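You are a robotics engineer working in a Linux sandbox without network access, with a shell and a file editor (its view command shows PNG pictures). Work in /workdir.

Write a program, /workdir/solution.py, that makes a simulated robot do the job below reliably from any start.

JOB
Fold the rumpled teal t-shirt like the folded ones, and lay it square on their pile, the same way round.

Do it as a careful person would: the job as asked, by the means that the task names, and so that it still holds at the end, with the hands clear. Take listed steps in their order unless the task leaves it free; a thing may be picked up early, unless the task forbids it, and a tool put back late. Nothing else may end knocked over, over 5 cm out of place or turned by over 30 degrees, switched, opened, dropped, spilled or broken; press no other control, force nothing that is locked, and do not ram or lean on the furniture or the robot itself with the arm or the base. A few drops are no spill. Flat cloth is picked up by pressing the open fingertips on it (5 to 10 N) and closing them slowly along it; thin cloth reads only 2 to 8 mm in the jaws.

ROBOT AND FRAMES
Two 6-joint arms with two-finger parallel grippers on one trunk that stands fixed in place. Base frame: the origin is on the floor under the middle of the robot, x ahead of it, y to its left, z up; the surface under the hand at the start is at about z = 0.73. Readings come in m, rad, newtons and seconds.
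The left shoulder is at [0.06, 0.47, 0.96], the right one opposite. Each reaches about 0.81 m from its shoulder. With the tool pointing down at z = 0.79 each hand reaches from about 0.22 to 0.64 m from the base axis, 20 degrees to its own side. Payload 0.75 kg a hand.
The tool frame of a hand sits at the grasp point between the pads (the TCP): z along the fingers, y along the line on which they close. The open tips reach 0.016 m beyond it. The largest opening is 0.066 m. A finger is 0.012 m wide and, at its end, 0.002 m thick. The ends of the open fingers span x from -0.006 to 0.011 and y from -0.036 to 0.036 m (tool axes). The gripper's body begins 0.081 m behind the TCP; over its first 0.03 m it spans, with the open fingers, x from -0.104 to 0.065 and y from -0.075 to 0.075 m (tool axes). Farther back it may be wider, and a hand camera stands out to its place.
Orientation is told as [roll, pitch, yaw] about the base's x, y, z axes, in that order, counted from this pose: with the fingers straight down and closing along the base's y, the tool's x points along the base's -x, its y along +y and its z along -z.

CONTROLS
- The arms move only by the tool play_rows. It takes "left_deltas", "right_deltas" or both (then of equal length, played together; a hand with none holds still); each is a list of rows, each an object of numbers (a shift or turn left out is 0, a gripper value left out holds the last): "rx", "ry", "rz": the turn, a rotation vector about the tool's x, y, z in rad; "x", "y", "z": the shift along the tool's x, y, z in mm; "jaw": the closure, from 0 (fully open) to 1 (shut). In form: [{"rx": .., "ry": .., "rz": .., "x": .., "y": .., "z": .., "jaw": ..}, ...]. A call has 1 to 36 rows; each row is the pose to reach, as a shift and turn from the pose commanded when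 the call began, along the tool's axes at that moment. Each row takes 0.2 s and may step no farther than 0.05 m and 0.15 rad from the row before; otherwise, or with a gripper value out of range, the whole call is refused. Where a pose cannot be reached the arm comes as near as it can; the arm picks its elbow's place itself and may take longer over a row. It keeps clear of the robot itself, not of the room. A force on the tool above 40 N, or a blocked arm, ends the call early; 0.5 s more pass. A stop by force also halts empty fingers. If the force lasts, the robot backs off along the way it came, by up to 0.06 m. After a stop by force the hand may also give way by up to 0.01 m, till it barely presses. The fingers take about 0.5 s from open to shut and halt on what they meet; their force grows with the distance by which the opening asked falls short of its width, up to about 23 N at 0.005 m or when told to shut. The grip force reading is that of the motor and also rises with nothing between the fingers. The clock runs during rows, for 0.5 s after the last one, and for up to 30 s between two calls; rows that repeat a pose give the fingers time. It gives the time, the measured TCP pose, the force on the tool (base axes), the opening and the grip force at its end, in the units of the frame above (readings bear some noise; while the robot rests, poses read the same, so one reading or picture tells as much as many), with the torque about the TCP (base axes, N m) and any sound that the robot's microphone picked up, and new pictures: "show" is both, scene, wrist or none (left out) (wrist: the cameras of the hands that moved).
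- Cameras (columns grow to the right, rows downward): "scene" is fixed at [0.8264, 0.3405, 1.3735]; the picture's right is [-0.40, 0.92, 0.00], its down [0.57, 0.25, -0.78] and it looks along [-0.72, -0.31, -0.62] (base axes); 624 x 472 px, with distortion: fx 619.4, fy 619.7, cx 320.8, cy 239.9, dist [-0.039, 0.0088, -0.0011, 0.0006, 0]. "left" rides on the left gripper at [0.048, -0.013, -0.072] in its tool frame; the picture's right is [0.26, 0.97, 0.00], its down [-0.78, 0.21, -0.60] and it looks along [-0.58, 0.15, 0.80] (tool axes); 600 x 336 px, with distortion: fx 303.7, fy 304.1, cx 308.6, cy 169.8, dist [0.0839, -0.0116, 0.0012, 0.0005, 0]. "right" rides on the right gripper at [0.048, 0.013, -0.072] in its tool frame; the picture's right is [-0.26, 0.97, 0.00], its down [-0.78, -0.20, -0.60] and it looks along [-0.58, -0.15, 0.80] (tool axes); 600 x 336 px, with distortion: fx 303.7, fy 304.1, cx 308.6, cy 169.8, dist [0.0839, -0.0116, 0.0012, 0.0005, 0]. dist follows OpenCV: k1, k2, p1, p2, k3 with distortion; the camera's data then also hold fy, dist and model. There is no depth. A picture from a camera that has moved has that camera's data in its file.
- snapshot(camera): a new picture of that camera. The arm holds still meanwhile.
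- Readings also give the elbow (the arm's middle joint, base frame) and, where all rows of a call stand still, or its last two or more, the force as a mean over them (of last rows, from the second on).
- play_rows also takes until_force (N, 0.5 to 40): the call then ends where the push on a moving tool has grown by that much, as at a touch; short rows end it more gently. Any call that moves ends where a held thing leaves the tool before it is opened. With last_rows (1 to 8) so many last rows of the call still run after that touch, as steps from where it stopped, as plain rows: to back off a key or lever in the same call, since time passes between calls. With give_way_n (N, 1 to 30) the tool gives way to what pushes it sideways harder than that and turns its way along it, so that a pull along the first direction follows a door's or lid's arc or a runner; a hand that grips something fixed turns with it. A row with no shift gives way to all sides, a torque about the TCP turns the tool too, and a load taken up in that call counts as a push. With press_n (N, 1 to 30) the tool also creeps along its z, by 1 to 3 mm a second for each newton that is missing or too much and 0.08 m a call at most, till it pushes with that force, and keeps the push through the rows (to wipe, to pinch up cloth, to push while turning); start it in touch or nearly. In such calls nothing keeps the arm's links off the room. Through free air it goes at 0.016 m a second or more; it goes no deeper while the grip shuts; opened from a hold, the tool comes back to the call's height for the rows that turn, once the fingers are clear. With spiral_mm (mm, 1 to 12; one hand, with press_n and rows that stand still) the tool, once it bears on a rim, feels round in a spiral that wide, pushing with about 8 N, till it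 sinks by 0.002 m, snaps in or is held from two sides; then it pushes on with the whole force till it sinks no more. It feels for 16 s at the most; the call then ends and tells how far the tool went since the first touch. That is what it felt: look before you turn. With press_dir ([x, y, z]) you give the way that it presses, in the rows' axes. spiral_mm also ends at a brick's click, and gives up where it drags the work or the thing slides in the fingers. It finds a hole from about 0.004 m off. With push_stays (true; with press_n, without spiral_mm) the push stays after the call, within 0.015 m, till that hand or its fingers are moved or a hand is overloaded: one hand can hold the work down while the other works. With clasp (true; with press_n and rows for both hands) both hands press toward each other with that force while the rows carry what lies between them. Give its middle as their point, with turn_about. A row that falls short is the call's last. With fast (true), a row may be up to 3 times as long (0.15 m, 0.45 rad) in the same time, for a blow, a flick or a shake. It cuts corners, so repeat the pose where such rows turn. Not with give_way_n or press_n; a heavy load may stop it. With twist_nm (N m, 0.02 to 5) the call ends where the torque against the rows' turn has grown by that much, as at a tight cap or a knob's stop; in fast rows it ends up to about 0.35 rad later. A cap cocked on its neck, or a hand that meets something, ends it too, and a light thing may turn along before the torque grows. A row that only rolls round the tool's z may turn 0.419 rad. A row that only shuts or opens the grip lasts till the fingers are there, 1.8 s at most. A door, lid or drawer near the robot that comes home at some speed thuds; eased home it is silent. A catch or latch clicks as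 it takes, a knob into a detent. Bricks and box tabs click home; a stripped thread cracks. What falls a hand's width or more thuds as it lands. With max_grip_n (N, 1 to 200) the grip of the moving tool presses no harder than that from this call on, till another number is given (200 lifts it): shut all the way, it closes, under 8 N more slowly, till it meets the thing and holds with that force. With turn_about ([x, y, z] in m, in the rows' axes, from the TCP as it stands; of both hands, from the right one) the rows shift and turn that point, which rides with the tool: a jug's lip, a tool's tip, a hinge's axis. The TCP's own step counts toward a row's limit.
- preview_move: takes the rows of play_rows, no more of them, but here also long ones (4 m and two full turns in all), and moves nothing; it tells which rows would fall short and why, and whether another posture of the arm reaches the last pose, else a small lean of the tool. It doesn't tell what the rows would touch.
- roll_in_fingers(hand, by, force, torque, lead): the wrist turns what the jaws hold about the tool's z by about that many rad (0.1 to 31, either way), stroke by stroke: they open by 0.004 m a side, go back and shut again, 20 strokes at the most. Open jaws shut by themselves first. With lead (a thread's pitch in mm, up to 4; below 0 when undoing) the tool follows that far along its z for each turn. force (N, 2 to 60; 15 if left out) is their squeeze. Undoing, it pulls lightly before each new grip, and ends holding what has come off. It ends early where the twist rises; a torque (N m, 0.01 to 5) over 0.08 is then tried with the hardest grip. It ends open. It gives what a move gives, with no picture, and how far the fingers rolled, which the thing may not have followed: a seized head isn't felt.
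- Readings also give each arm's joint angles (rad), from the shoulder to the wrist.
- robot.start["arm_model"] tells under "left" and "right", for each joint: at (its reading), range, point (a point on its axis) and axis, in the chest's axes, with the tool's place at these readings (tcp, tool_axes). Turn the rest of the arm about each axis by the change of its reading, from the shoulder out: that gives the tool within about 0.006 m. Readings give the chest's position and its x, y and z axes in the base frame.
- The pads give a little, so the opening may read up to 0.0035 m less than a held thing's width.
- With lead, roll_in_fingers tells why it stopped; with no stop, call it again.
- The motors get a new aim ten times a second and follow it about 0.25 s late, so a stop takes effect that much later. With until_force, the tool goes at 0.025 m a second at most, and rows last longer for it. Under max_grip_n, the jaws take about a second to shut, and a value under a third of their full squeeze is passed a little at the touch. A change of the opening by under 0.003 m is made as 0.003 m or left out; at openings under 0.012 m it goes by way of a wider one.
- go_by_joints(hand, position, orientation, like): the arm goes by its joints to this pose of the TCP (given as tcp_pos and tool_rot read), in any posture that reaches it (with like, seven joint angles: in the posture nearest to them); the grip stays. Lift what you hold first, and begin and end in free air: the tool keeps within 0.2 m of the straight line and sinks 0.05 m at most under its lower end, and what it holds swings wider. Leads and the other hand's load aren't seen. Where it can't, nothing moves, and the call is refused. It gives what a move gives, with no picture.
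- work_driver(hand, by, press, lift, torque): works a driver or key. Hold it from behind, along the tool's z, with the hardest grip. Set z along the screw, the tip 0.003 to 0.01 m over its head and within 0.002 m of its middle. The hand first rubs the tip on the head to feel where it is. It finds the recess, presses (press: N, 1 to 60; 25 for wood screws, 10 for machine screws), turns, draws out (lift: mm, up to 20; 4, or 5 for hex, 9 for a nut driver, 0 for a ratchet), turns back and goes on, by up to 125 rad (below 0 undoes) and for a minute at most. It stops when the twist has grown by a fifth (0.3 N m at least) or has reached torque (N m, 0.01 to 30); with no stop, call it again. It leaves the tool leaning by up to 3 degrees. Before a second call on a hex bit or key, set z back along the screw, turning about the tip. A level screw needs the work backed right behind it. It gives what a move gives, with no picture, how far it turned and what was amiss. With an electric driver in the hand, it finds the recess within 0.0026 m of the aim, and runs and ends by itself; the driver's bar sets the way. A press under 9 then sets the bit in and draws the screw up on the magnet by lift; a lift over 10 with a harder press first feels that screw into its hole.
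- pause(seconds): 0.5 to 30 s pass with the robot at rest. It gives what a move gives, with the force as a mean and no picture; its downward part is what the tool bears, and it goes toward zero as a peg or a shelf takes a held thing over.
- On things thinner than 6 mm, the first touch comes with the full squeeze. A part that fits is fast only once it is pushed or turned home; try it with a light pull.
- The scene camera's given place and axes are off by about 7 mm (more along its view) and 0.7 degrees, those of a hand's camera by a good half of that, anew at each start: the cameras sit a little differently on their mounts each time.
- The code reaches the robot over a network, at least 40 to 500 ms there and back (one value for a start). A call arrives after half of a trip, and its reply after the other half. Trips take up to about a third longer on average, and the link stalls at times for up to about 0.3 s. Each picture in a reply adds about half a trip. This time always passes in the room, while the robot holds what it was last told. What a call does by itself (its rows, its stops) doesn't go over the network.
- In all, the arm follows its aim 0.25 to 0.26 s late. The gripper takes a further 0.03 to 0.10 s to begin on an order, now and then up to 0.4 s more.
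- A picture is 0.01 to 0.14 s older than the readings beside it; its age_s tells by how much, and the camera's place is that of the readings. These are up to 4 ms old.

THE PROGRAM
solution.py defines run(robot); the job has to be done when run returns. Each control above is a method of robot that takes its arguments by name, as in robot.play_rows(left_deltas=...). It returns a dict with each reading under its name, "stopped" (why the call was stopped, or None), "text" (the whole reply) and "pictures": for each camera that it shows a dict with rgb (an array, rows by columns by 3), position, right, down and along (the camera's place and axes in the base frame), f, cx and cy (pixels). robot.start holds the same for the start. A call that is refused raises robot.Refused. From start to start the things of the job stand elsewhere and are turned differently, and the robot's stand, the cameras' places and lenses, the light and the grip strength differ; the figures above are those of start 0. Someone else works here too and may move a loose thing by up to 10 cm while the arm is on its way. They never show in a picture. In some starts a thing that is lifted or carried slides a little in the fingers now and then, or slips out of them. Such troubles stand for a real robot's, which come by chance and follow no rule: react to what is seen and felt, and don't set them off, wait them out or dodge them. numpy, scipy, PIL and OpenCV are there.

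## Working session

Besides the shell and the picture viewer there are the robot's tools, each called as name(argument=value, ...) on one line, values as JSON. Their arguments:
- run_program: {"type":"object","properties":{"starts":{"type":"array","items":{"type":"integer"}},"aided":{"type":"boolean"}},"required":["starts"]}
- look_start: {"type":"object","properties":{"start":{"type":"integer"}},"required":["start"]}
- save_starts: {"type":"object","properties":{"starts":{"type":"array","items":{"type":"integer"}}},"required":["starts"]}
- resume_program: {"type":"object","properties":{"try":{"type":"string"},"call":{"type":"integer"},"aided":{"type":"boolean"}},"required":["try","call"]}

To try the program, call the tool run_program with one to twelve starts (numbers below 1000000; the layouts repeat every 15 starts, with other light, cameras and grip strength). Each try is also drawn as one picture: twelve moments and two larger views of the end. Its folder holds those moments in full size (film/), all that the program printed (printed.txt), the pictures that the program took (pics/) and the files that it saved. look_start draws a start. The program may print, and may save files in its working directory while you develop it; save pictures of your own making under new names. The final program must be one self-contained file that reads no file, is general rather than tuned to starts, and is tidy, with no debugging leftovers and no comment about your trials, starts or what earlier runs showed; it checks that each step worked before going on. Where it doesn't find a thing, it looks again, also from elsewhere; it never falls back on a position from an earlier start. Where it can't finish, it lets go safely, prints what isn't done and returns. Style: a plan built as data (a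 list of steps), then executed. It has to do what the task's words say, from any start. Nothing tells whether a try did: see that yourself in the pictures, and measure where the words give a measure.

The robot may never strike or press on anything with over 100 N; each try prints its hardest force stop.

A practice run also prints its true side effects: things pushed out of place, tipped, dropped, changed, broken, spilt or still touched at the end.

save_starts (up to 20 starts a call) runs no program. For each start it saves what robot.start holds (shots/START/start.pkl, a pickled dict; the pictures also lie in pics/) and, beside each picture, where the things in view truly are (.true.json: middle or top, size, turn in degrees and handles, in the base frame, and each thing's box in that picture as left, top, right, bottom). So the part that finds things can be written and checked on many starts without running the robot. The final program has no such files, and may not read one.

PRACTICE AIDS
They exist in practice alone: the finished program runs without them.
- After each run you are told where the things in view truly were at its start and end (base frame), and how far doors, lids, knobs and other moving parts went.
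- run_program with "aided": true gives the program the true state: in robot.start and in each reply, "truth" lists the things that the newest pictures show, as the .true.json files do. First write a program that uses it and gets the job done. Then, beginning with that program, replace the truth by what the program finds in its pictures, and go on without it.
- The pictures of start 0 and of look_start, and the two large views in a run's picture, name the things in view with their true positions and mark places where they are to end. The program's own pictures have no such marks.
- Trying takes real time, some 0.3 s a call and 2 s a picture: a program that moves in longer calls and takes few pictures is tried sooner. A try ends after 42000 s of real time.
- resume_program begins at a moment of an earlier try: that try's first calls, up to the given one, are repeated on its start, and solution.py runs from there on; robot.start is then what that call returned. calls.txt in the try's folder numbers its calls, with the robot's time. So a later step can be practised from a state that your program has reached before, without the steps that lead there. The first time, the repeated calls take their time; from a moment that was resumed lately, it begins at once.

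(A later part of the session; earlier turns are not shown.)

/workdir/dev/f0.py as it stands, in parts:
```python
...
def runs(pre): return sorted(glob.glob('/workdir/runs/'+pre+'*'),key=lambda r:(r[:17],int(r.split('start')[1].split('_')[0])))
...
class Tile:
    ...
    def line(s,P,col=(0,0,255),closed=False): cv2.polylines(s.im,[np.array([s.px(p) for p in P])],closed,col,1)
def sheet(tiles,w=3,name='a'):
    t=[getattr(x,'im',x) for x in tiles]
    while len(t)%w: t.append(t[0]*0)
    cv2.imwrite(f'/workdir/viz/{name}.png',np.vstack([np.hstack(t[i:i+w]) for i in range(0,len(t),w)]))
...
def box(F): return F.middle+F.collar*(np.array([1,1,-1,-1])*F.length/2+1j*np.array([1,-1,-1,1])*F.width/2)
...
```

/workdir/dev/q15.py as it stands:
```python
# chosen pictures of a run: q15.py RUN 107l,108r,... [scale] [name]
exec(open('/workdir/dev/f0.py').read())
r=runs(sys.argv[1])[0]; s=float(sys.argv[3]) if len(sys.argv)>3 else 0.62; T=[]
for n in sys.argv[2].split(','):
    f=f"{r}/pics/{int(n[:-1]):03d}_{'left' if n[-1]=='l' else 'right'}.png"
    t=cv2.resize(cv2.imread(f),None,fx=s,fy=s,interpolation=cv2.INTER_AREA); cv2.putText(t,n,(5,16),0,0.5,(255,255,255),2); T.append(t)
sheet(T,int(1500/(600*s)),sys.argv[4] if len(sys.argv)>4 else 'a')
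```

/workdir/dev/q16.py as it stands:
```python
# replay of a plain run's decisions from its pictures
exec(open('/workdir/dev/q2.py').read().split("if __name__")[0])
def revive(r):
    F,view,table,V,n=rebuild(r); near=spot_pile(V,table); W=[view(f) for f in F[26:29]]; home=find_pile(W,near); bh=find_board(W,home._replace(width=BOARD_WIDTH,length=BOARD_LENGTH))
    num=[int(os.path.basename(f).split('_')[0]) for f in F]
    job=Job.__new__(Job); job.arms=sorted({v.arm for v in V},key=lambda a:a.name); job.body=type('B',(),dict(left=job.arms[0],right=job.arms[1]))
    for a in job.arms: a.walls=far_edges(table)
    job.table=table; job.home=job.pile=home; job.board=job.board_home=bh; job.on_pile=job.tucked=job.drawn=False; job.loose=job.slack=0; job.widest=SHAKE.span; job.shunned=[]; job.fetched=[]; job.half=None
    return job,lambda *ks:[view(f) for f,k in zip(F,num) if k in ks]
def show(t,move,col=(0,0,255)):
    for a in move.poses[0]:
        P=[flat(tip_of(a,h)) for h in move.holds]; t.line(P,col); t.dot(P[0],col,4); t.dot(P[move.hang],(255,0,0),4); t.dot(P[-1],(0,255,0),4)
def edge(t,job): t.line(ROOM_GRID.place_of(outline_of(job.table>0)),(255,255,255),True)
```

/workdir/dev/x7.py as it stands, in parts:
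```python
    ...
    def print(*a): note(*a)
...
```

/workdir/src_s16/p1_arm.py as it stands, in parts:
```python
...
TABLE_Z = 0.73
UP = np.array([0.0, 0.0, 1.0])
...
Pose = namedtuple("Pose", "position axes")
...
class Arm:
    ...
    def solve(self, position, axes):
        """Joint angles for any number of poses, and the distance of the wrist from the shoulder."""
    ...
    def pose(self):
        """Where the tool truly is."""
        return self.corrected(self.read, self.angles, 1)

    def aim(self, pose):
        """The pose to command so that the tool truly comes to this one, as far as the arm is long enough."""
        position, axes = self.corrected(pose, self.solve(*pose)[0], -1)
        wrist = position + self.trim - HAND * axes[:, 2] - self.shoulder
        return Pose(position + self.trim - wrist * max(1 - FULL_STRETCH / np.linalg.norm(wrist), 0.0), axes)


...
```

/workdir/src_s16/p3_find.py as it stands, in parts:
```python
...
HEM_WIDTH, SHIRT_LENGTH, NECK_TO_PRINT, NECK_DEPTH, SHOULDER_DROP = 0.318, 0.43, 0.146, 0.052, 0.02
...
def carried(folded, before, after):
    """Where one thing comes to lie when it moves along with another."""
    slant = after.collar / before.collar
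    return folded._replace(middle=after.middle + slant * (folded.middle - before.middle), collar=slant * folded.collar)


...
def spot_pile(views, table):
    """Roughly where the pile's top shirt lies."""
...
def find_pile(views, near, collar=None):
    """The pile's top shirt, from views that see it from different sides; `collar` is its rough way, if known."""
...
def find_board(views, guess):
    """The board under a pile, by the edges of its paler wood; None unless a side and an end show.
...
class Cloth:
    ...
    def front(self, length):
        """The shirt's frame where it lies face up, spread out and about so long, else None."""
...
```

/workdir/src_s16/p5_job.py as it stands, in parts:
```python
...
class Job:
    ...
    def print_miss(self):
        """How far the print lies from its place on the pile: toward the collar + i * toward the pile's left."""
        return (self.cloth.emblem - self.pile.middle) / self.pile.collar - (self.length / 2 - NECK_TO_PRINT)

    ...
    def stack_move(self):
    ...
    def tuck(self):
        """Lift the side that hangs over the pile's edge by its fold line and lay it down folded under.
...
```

View /workdir/viz/b.png

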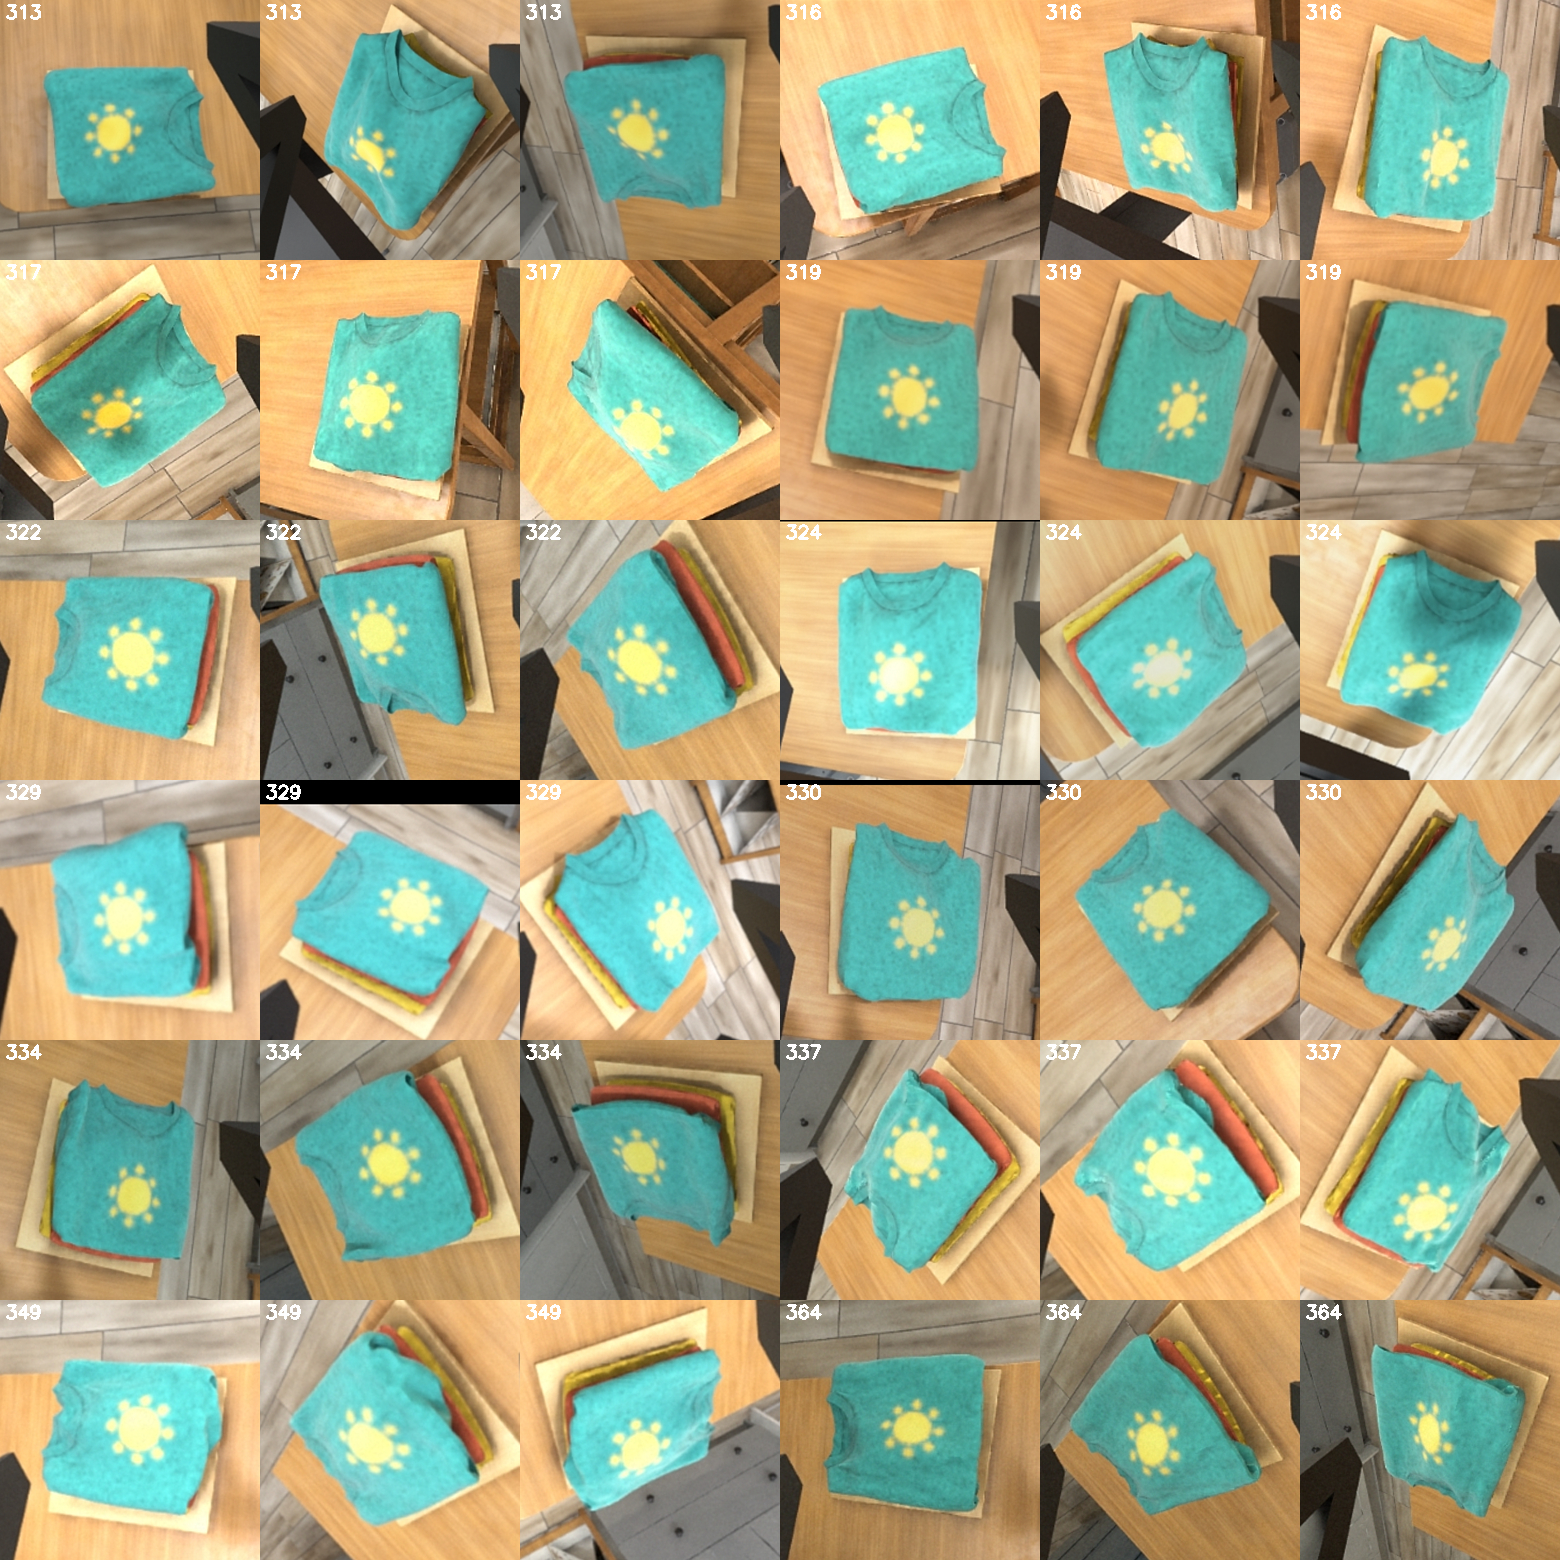

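View /workdir/runs/051_start349/film.png

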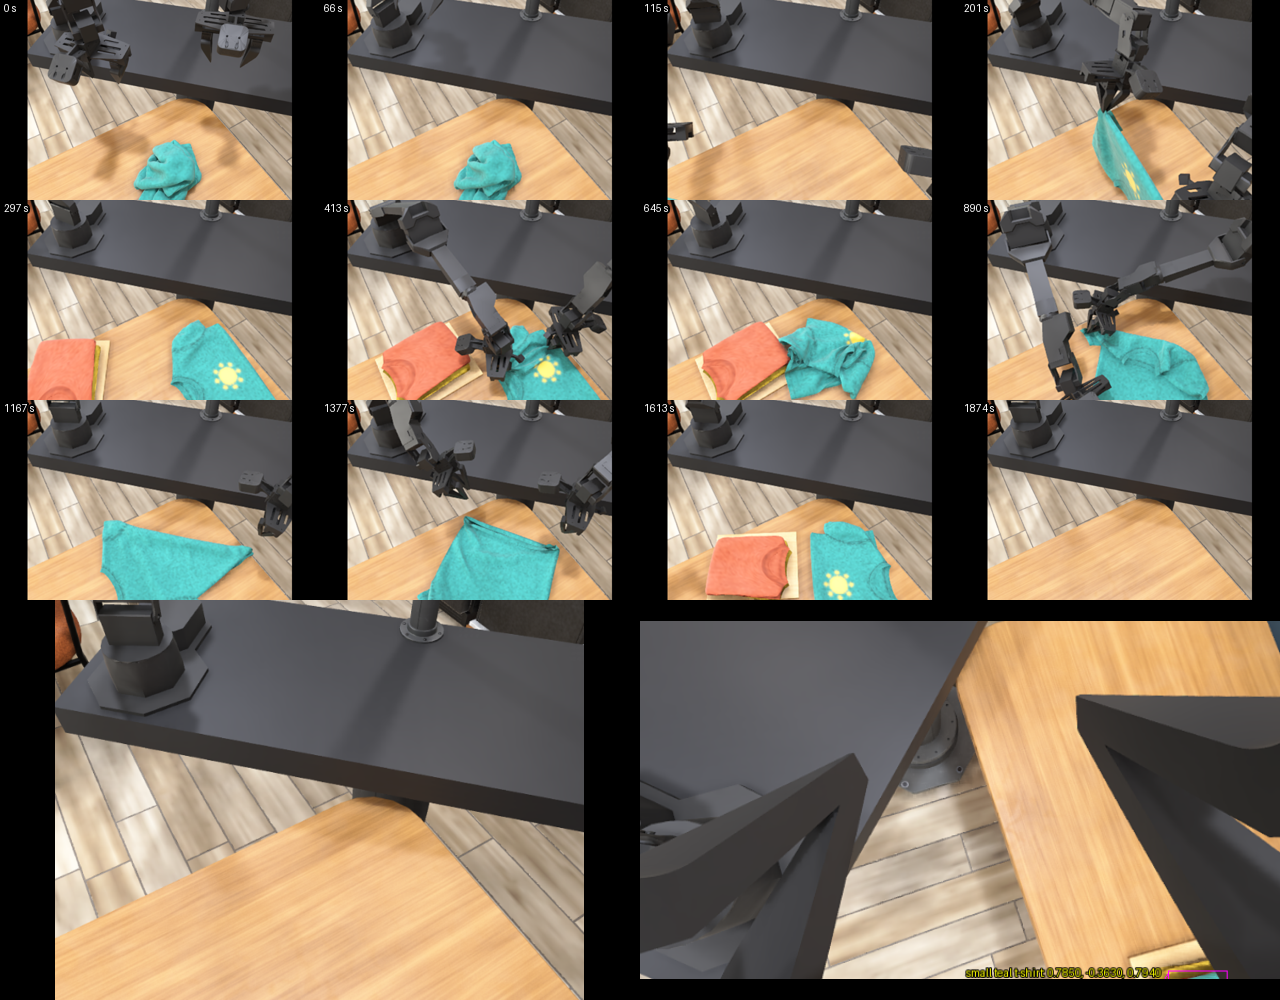

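```bash
cd /workdir; cat > /tmp/r9.py <<'E'
exec(open('/workdir/dev/q16.py').read())
job,W=revive(runs('051_start349')[0]); T=[]
got=[]; job.pinch=lambda move,grip:got.append(move); job.carry=lambda *a,**k:None
w=W(122,123,125); p=find_pile(w,spot_pile(w,job.table)); job.board=find_board(w,carried(job.board,job.pile,p)); job.pile=p; print(p)
w=W(126,127,128); job.half=_Cloth(w,job.table,TABLE_Z+0.01).front(SHIRT_LENGTH/2+0.01); job.cloth=job.half.cloth
m=job.stack_move(); t=Tile(w,job.cloth.middle-0.1j,0.33,0.74); t.line(job.cloth.outline); t.line(box(job.pile),closed=True); show(t,m); edge(t,job); T.append(t); print('stack',m.effort,m.drawback)
job.on_pile=True; job.loose=-np.sign(((m.holds[-1].middle-job.pile.middle)/job.pile.collar).imag)
for ks,k in (((138,139,140),144),((147,148,150),152)):
    w=W(*ks); job.cloth=_Cloth(w,job.table,job.pile.top+0.018); job.tuck(); m=got[-1]
    t=Tile(w,job.pile.middle,0.22,0.798); t.line(job.cloth.outline); t.line(box(job.pile),closed=True); show(t,m); T.append(t); print('tuck',m.effort,m.holds[0],job.print_miss())
    W(k)
    for a in job.arms:
        g=m.poses[0][a]; g=Pose(g.position+0.035*UP+0.008*abs(g.axes[2,0])*UP,g.axes); a.trim=np.zeros(3); c=a.aim(g)
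        print(a.name,'goal',g.position,'true',a.pose().position,'miss',1e3*(g.position-a.pose().position),'cmd q',a.solve(*c),'read q',a.angles,'errors',a.errors[:11])
sheet(T,3)
E
python /tmp/r9.py; python dev/q15.py 051_start349 144l,144r,152l,152r,160l,160r,183l,183r 0.62 b; sed -n 118,150p runs/051_start349/calls.txt | tr '\n' ';'
```

```text
Folded(middle=np.complex128(0.45933469015206546-0.19631363006186184j), collar=np.complex128(0.7716245833877201-0.6360782202777638j), width=np.float64(0.17835048148197769), length=np.float64(0.21884605828414935), top=np.float64(0.781))
stack 8.990712469576524 2.538009740133578
tuck 0.6935541306142461 Hold(middle=np.complex128(0.48578826785929174-0.15050288624418456j), z=np.float64(0.781), line=np.complex128(-0.7716245833829388+0.6360782202738227j), span=np.float64(0.16139208724475826), lean=0.0) (0.002546028960608876-0.034776660276241794j)
left goal [ 0.417 -0.093  0.834] true [ 0.418 -0.098  0.875] miss [ -1.854   4.835 -41.086] cmd q (array([-1.057,  0.939,  0.93 ,  0.287,  0.739, -0.557]), np.float64(0.5654901526806825)) read q [-1.06   0.882  0.917  0.286  0.763 -0.581] errors [-0.006  0.009 -0.009  0.023 -0.008  0.008 -0.005  0.002  0.     0.001 -0.003]
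right goal [ 0.55  -0.203  0.833] true [ 0.559 -0.202  0.855] miss [ -8.76   -1.538 -21.534] cmd q (array([0.476, 0.917, 0.879, 0.065, 1.399, 1.068]), np.float64(0.5708550862006512)) read q [0.476 0.918 0.798 0.05  1.455 1.062] errors [-0.02   0.008 -0.003  0.076  0.01   0.052  0.005 -0.002  0.004 -0.001 -0.006]
tuck 0.6942093111131571 Hold(middle=np.complex128(0.48732613663480495-0.15177060743245263j), z=np.float64(0.781), line=np.complex128(-0.7716245833830151+0.636078220273885j), span=np.float64(0.16400000000000006), lean=0.0) (0.0018430125286820372-0.03702650030335423j)
left goal [ 0.417 -0.094  0.834] true [ 0.42  -0.101  0.877] miss [ -2.59    7.013 -43.229] cmd q (array([-1.057,  0.942,  0.924,  0.286,  0.741, -0.555]), np.float64(0.5661376603778584)) read q [-1.06   0.892  0.891  0.285  0.777 -0.577] errors [-0.006  0.009 -0.009  0.023 -0.008  0.008 -0.005  0.002  0.     0.001 -0.003]
right goal [ 0.552 -0.205  0.833] true [ 0.551 -0.205  0.836] miss [ 1.768 -0.559 -3.38 ] cmd q (array([0.47 , 0.924, 0.866, 0.065, 1.406, 1.064]), np.float64(0.5722233315335278)) read q [0.479 0.893 0.907 0.049 1.373 1.061] errors [-0.02   0.008 -0.003  0.076  0.01   0.052  0.005 -0.002  0.004 -0.001 -0.006]
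118 465.7 s play_rows;119 470.9 s play_rows;120 472.4 s play_rows;121 474.6 s play_rows;122 479.2 s play_rows;123 482.0 s play_rows;124 488.1 s play_rows;125 490.5 s play_rows;126 495.6 s play_rows;127 497.1 s play_rows;128 499.1 s play_rows;129 503.6 s play_rows;130 506.3 s play_rows;131 512.3 s play_rows;132 514.7 s play_rows;133 519.9 s play_rows;134 521.3 s play_rows;135 523.3 s play_rows;136 527.9 s play_rows;137 530.5 s play_rows;138 536.5 s play_rows;139 539.1 s play_rows;140 544.3 s play_rows;141 545.9 s play_rows;142 548.0 s play_rows;143 552.6 s play_rows;144 555.3 s play_rows;145 561.4 s play_rows;146 563.8 s play_rows;147 569.0 s play_rows;148 570.4 s play_rows;149 572.4 s play_rows;150 576.9 s play_rows;
```

View /workdir/viz/a.png

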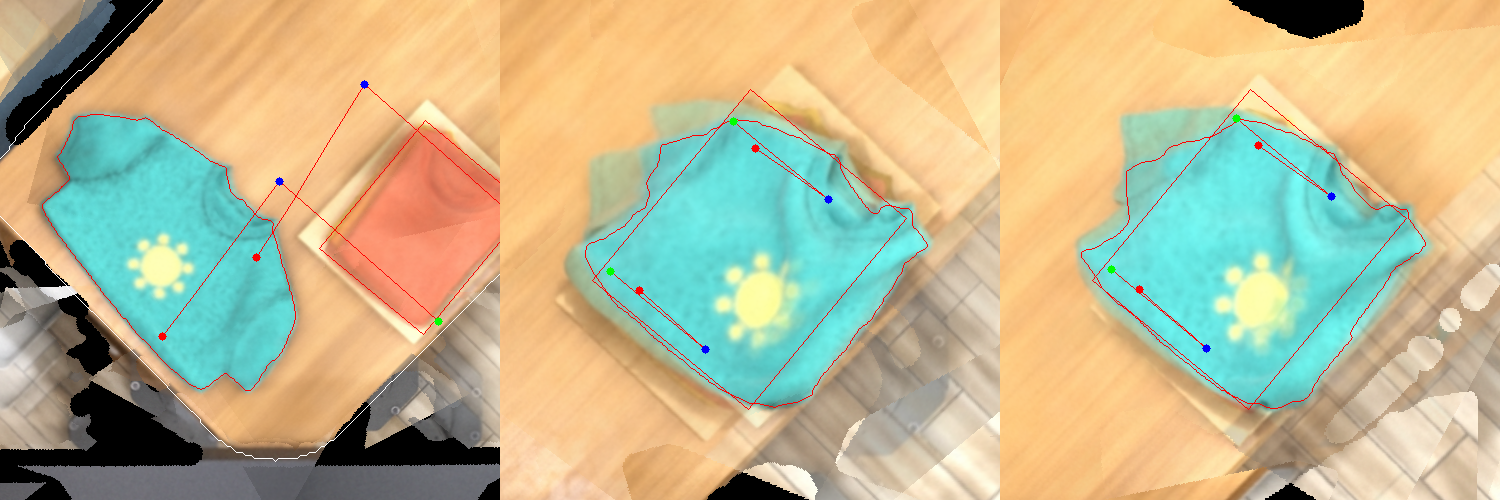

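View /workdir/viz/b.png

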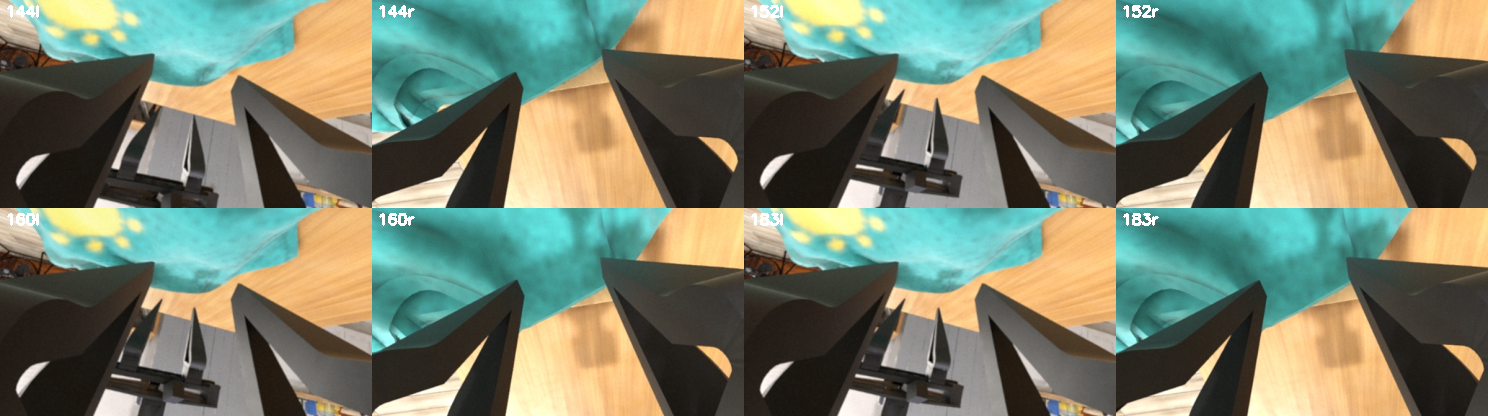

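```bash
cd /workdir && cat src/p*.py | cmp - solution.py && echo same && wc -l src/p*.py && cat src/p1_arm.py
```

```text
same
   284 src/p1_arm.py
   267 src/p2_view.py
   327 src/p3_find.py
   369 src/p4_plan.py
   756 src/p5_job.py
  2003 total
"""Fold the teal t-shirt like the ones on the pile and lay it square on top of them.

The arms are first calibrated against the grain of the table. The shirt is shaken out, laid flat by
its hem and halved; its sides are folded under as it is laid on the pile. That takes both hands, so
the pile is drawn within their reach on its board and slid back afterwards. After every step the
robot looks at the shirt and goes on from the furthest step of PLAN whose result it sees.

Points on the table are complex numbers x + iy in the base frame; a direction is one of length 1.
"""
from collections import namedtuple
from functools import cached_property, partial, reduce
from itertools import islice

import cv2
import numpy as np
from scipy.ndimage import map_coordinates
from scipy.spatial.transform import Rotation

TABLE_Z = 0.73
UP = np.array([0.0, 0.0, 1.0])


class Setback(Exception):
    """A step did not work out."""


class OutOfReach(Setback):
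    """A step cannot be done where the shirt lies now."""


# ---------------------------------------------------------------- geometry

def at(point, z):
    point = np.asarray(point)
    return np.stack(np.broadcast_arrays(point.real, point.imag, z), -1).astype(float)


def flat(position):
    return position[..., 0] + 1j * position[..., 1]


def unit(vector):
    return vector / (np.abs(vector) + 1e-12)


def turn(vector):
    return Rotation.from_rotvec(vector).as_matrix()


def turn_between(first, second):
    """The rotation vector, in the axes of `first`, that leads to `second`."""
    return Rotation.from_matrix(first.T @ second).as_rotvec()


def excess(value):
    return np.maximum(value, 0.0) ** 2


def fan(most, count):
    return np.linspace(-most, most, count)


FINGERS_DOWN = np.diag([-1.0, 1.0, -1.0])


def tool_axes(yaw, pitch=0.0, roll=0.0):
    """The hand's camera faces `yaw`; the fingers lean ahead by `pitch` and to the left by `roll`."""
    angles = np.stack(np.broadcast_arrays(yaw, -np.asarray(pitch), roll), -1)
    matrices = Rotation.from_euler("ZYX", angles.reshape(-1, 3)).as_matrix()
    return matrices.reshape(angles.shape[:-1] + (3, 3)) @ FINGERS_DOWN


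# ---------------------------------------------------------------- arms

ELBOW = np.array([0.0596, 0.0, 0.3])
UPPER_ARM, ELBOW_OFFSET = np.linalg.norm(ELBOW), np.arctan2(ELBOW[0], ELBOW[2])
FOREARM, HAND, FINGERTIP, JAW_SPAN = 0.3, 0.2, 0.016, 0.066
WRIST_REACH, FULL_STRETCH = 0.58, 0.598
STAND_FRONT, STAND_TOP = 0.175, 0.85
GRIPPER_BODY = np.array([(x, side * y, z) for side in (1, -1) for x, y, z in (
    (0.068, 0.03, -0.081), (0.03, 0.075, -0.081), (-0.03, 0.075, -0.081), (-0.104, 0.03, -0.081),
    (-0.118, 0.02, -0.12), (0.07, 0.02, -0.12), (0.0, 0.055, -0.04), (0.0, 0.04, -HAND))])
# Expected size of an arm's errors: joint offsets, shift and tilt of its base, shift and turn of its camera.
ERROR_SIZES = np.array([0.01, 0.01, 0.012, 0.04, 0.04, 0.07] + [0.004, 0.004, 0.012, 0.004, 0.004]
                       + [0.004] * 3 + [0.007] * 3)
ARM_ERRORS = 11

Pose = namedtuple("Pose", "position axes")


class Wall(namedtuple("Wall", "point outward")):
    """An edge of the table beyond which other furniture may stand."""

    def beyond(self, points):
        return ((points - self.point) / self.outward).real


def gripper_body(position, axes):
    return position[..., None, :] + GRIPPER_BODY @ np.swapaxes(axes, -1, -2)


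class Arm:
    """Kinematics of one arm, and the difference between where it reads and where it truly is."""

    def __init__(self, name, side):
        self.name, self.side = name, side
        self.shoulder = np.array([0.06, 0.47 * side, 0.96])
        self.errors = np.zeros(len(ERROR_SIZES))
        self.opening, self.walls = JAW_SPAN, []
        self.read = self.angles = self.width = self.command = self.goal = self.trim = self.fingers = None

    def take_reading(self, reply):
        axes = Rotation.from_euler("xyz", reply[f"{self.name}_tool_rot"]).as_matrix() @ FINGERS_DOWN
        self.read = Pose(np.array(reply[f"{self.name}_tcp_pos"]), axes)
        self.angles = np.delete(reply[f"{self.name}_joint angles"], 2)
        self.angles[[0, 3, 5]] *= -self.side
        self.width = reply[f"{self.name}_gripper_width"]

    def stay(self):
        """Take the place where the hand has come to rest as the one commanded."""
        self.command, self.goal, self.trim = self.read, self.pose(), np.zeros(3)

    def settle(self):
        """From now on make up for how far the hand rests from its goal; False if that is too far."""
        miss = self.goal.position - self.pose().position
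        close = np.linalg.norm(miss) < 0.035
        self.trim = self.trim + close * miss
        return close

    def links(self, angles):
        """A point on each joint's axis, that axis, and the pose of the tool."""
        position, axes, points, hinges = self.shoulder, np.eye(3), [], []
        for angle, hinge, link in zip(angles, np.eye(3)[[2, 1, 1, 2, 1, 2]],
                                      (0 * UP, ELBOW, FOREARM * UP, 0 * UP, 0 * UP, HAND * UP)):
            points.append(position)
            hinges.append(axes @ hinge)
            axes = axes @ turn(angle * hinge)
            position = position + axes @ link
        return np.array(points), np.array(hinges), Pose(position, axes)

    def solve(self, position, axes):
        """Joint angles for any number of poses, and the distance of the wrist from the shoulder."""
        wrist = position - HAND * axes[..., 2] - self.shoulder
        distance = np.linalg.norm(wrist, axis=-1)
        swing = np.angle(flat(wrist))
        bend = np.arccos(np.clip((distance ** 2 - UPPER_ARM ** 2 - FOREARM ** 2) / (2 * UPPER_ARM * FOREARM), -1, 1))
        lean = np.arctan2(np.abs(flat(wrist)), wrist[..., 2]) - np.angle(UPPER_ARM + FOREARM * np.exp(1j * bend))
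        out = np.exp(1j * swing)
        forearm = np.stack([at(out * np.cos(lean + bend), -np.sin(lean + bend)), at(1j * out, 0.0),
                            at(out * np.sin(lean + bend), np.cos(lean + bend))], -2)
        hand = forearm @ axes
        return np.stack([swing, lean - ELBOW_OFFSET, bend + ELBOW_OFFSET,
                         np.arctan2(hand[..., 1, 2], hand[..., 0, 2]), np.arccos(np.clip(hand[..., 2, 2], -1, 1)),
                         np.arctan2(hand[..., 2, 1], -hand[..., 2, 0])], -1), distance

    def strain(self, position, axes, floor=TABLE_Z, pile=None):
        """Grows from 0 as the arm nears its limits, or the gripper the floor, the pile, the stand or a wall."""
        angles, distance = self.solve(position, axes)
        body = gripper_body(position, axes)
        if pile:
            floor = np.where(beyond(pile, flat(body).T).T < 0.02, pile.top - 0.005, floor)
        off_stand = np.minimum(np.maximum(body[..., 0] - STAND_FRONT, body[..., 2] - STAND_TOP).min(-1),
                               np.maximum(position[..., 0] - STAND_FRONT - 0.01, position[..., 2] - STAND_TOP))
        berth = np.interp(body[..., 2], (0.97, 1.0, 1.15, 1.25), (0.065, 0.0, 0.0, -0.3))
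        walls = sum(excess((berth + wall.beyond(flat(body))).max(-1) / 0.012) for wall in self.walls)
        return (walls + excess((distance - WRIST_REACH) / 0.015) + excess((np.abs(angles[..., 0]) - 1.6) / 0.2)
                + excess((angles[..., 1] - 1.12) / 0.07)
                + excess((angles[..., 2] - 2.9) / 0.12) + excess((np.abs(angles[..., 3]) - 2.0) / 0.4)
                + excess((angles[..., 4] - 2.0) / 0.12) + excess((0.45 - angles[..., 4]) / 0.2)
                + excess((np.abs(angles[..., 5]) - 2.8) / 0.15)
                + excess((floor + 0.03 - body[..., 2]).max(-1) / 0.012) + excess((0.037 - off_stand) / 0.01))

    def error_slope(self, angles, point):
        """How each of the errors shifts and turns something that rides on the hand at this point."""
        points, hinges, tool = self.links(angles)
        eye, zero = np.eye(3), np.zeros((3, 3))
        tilt = np.cross(eye[:2], point - at(0.4, TABLE_Z)).T
        return np.block([[np.cross(hinges, point - points).T, eye, tilt, tool.axes, zero],
                         [hinges.T, zero, eye[:, :2], zero, tool.axes]])

    def corrected(self, pose, angles, sign):
        twist = sign * self.error_slope(angles, pose.position)[:, :ARM_ERRORS] @ self.errors[:ARM_ERRORS]
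        return Pose(pose.position + twist[:3], turn(twist[3:]) @ pose.axes)

    def pose(self):
        """Where the tool truly is."""
        return self.corrected(self.read, self.angles, 1)

    def aim(self, pose):
        """The pose to command so that the tool truly comes to this one, as far as the arm is long enough."""
        position, axes = self.corrected(pose, self.solve(*pose)[0], -1)
        wrist = position + self.trim - HAND * axes[:, 2] - self.shoulder
        return Pose(position + self.trim - wrist * max(1 - FULL_STRETCH / np.linalg.norm(wrist), 0.0), axes)


# ---------------------------------------------------------------- motion

ROW_SHIFT, ROW_TURN, ROWS_PER_CALL, FAST_PACE = 0.045, 0.135, 36, 3

# Where the hands go next ({arm: Pose}), how wide they open on the way, and in how many rows at least.
Way = namedtuple("Way", "poses opening rows", defaults=(None, 1))


def rows_needed(first, second):
    return max(np.linalg.norm(second.position - first.position) / ROW_SHIFT,
               np.linalg.norm(turn_between(first.axes, second.axes)) / ROW_TURN)


def straight(_arm, start, end, share):
    return Pose(start.position + share * (end.position - start.position),
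                start.axes @ turn(share * turn_between(start.axes, end.axes)))


def by_joints(arm, start, end, share):
    """Between two poses in free air; the hand does not dip on the way."""
    first, last = arm.solve(*start)[0], arm.solve(*end)[0]
    position, axes = arm.links(first + share * (last - first))[2]
    lowest = min(start.position[2] + share * (end.position[2] - start.position[2]), 1.0)
    return Pose(position + max(lowest - position[2], 0.0) * UP, axes)


class Body:
    """Moves both arms through true poses and keeps their readings."""

    def __init__(self, robot):
        self.robot = robot
        self.arms = self.left, self.right = Arm("left", 1), Arm("right", -1)
        self.reply = robot.start
        for arm in self.arms:
            arm.take_reading(robot.start)
            arm.stay()

    def move(self, *ways, between=straight, show=None, **options):
        """Go through the ways; returns why the robot stopped early, or None."""
        arms = [arm for arm in self.arms if any(arm in way.poses for way in ways)]
        paths = {arm: [(arm.goal, arm.opening)] for arm in arms}
        pace = FAST_PACE if options.get("fast") else 1
        for way in ways:
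            ends = {arm: (paths[arm][-1][0], way.poses.get(arm) or paths[arm][-1][0]) for arm in arms}
            samples = [[between(arm, *ends[arm], k / 8) for k in range(9)] for arm in arms]
            count = max(way.rows, int(np.ceil(8 / pace * max(rows_needed(*pair) for poses in samples
                                                             for pair in zip(poses, poses[1:])))))
            for arm in arms:
                before = paths[arm][-1][1]
                after = way.opening if way.opening is not None and arm in way.poses else before
                paths[arm] += [(between(arm, *ends[arm], k / count), before + (after - before) * k / count)
                               for k in range(1, count + 1)]
        return self.play({arm: path[1:] for arm, path in paths.items()}, pace, show, **options)

    def play(self, paths, pace, show, **options):
        length = len(next(iter(paths.values())))
        for first in range(0, length, ROWS_PER_CALL):
            call = dict(options)
            if show and first + ROWS_PER_CALL >= length:
                call["show"] = show
            for arm, path in paths.items():
                call[f"{arm.name}_deltas"] = self.rows(arm, path[first:first + ROWS_PER_CALL], pace)
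            self.reply = self.robot.play_rows(**call)
            for arm in self.arms:
                arm.take_reading(self.reply)
            short = [arm for arm in paths if any(key.startswith(f"{arm.name} hand out") for key in self.reply)]
            behind = max(np.linalg.norm(arm.read.position - arm.command.position) for arm in paths) > 0.04
            stopped = self.reply["stopped"] or ("a hand fell short" if short and behind else None)
            for arm in paths if stopped else short:
                arm.stay()
            if stopped:
                return stopped
        return None

    @staticmethod
    def rows(arm, path, pace):
        origin, rows = arm.command, []
        for arm.goal, arm.opening in path:
            aim = arm.aim(arm.goal)
            arm.command = straight(arm, arm.command, aim, 1 / max(rows_needed(arm.command, aim) / (1.08 * pace), 1))
            numbers = [*1000 * origin.axes.T @ (arm.command.position - origin.position),
                       *turn_between(origin.axes, arm.command.axes), np.clip(1 - arm.opening / JAW_SPAN, 0, 1)]
            rows.append(dict(zip(("x", "y", "z", "rx", "ry", "rz", "jaw"), map(float, numbers))))
        return rows

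    def views(self):
        """The hand cameras' pictures of the last reply."""
        pictures = self.reply.get("pictures") or {}
        return [View(arm, pictures[arm.name]) for arm in self.arms if arm.name in pictures]
```

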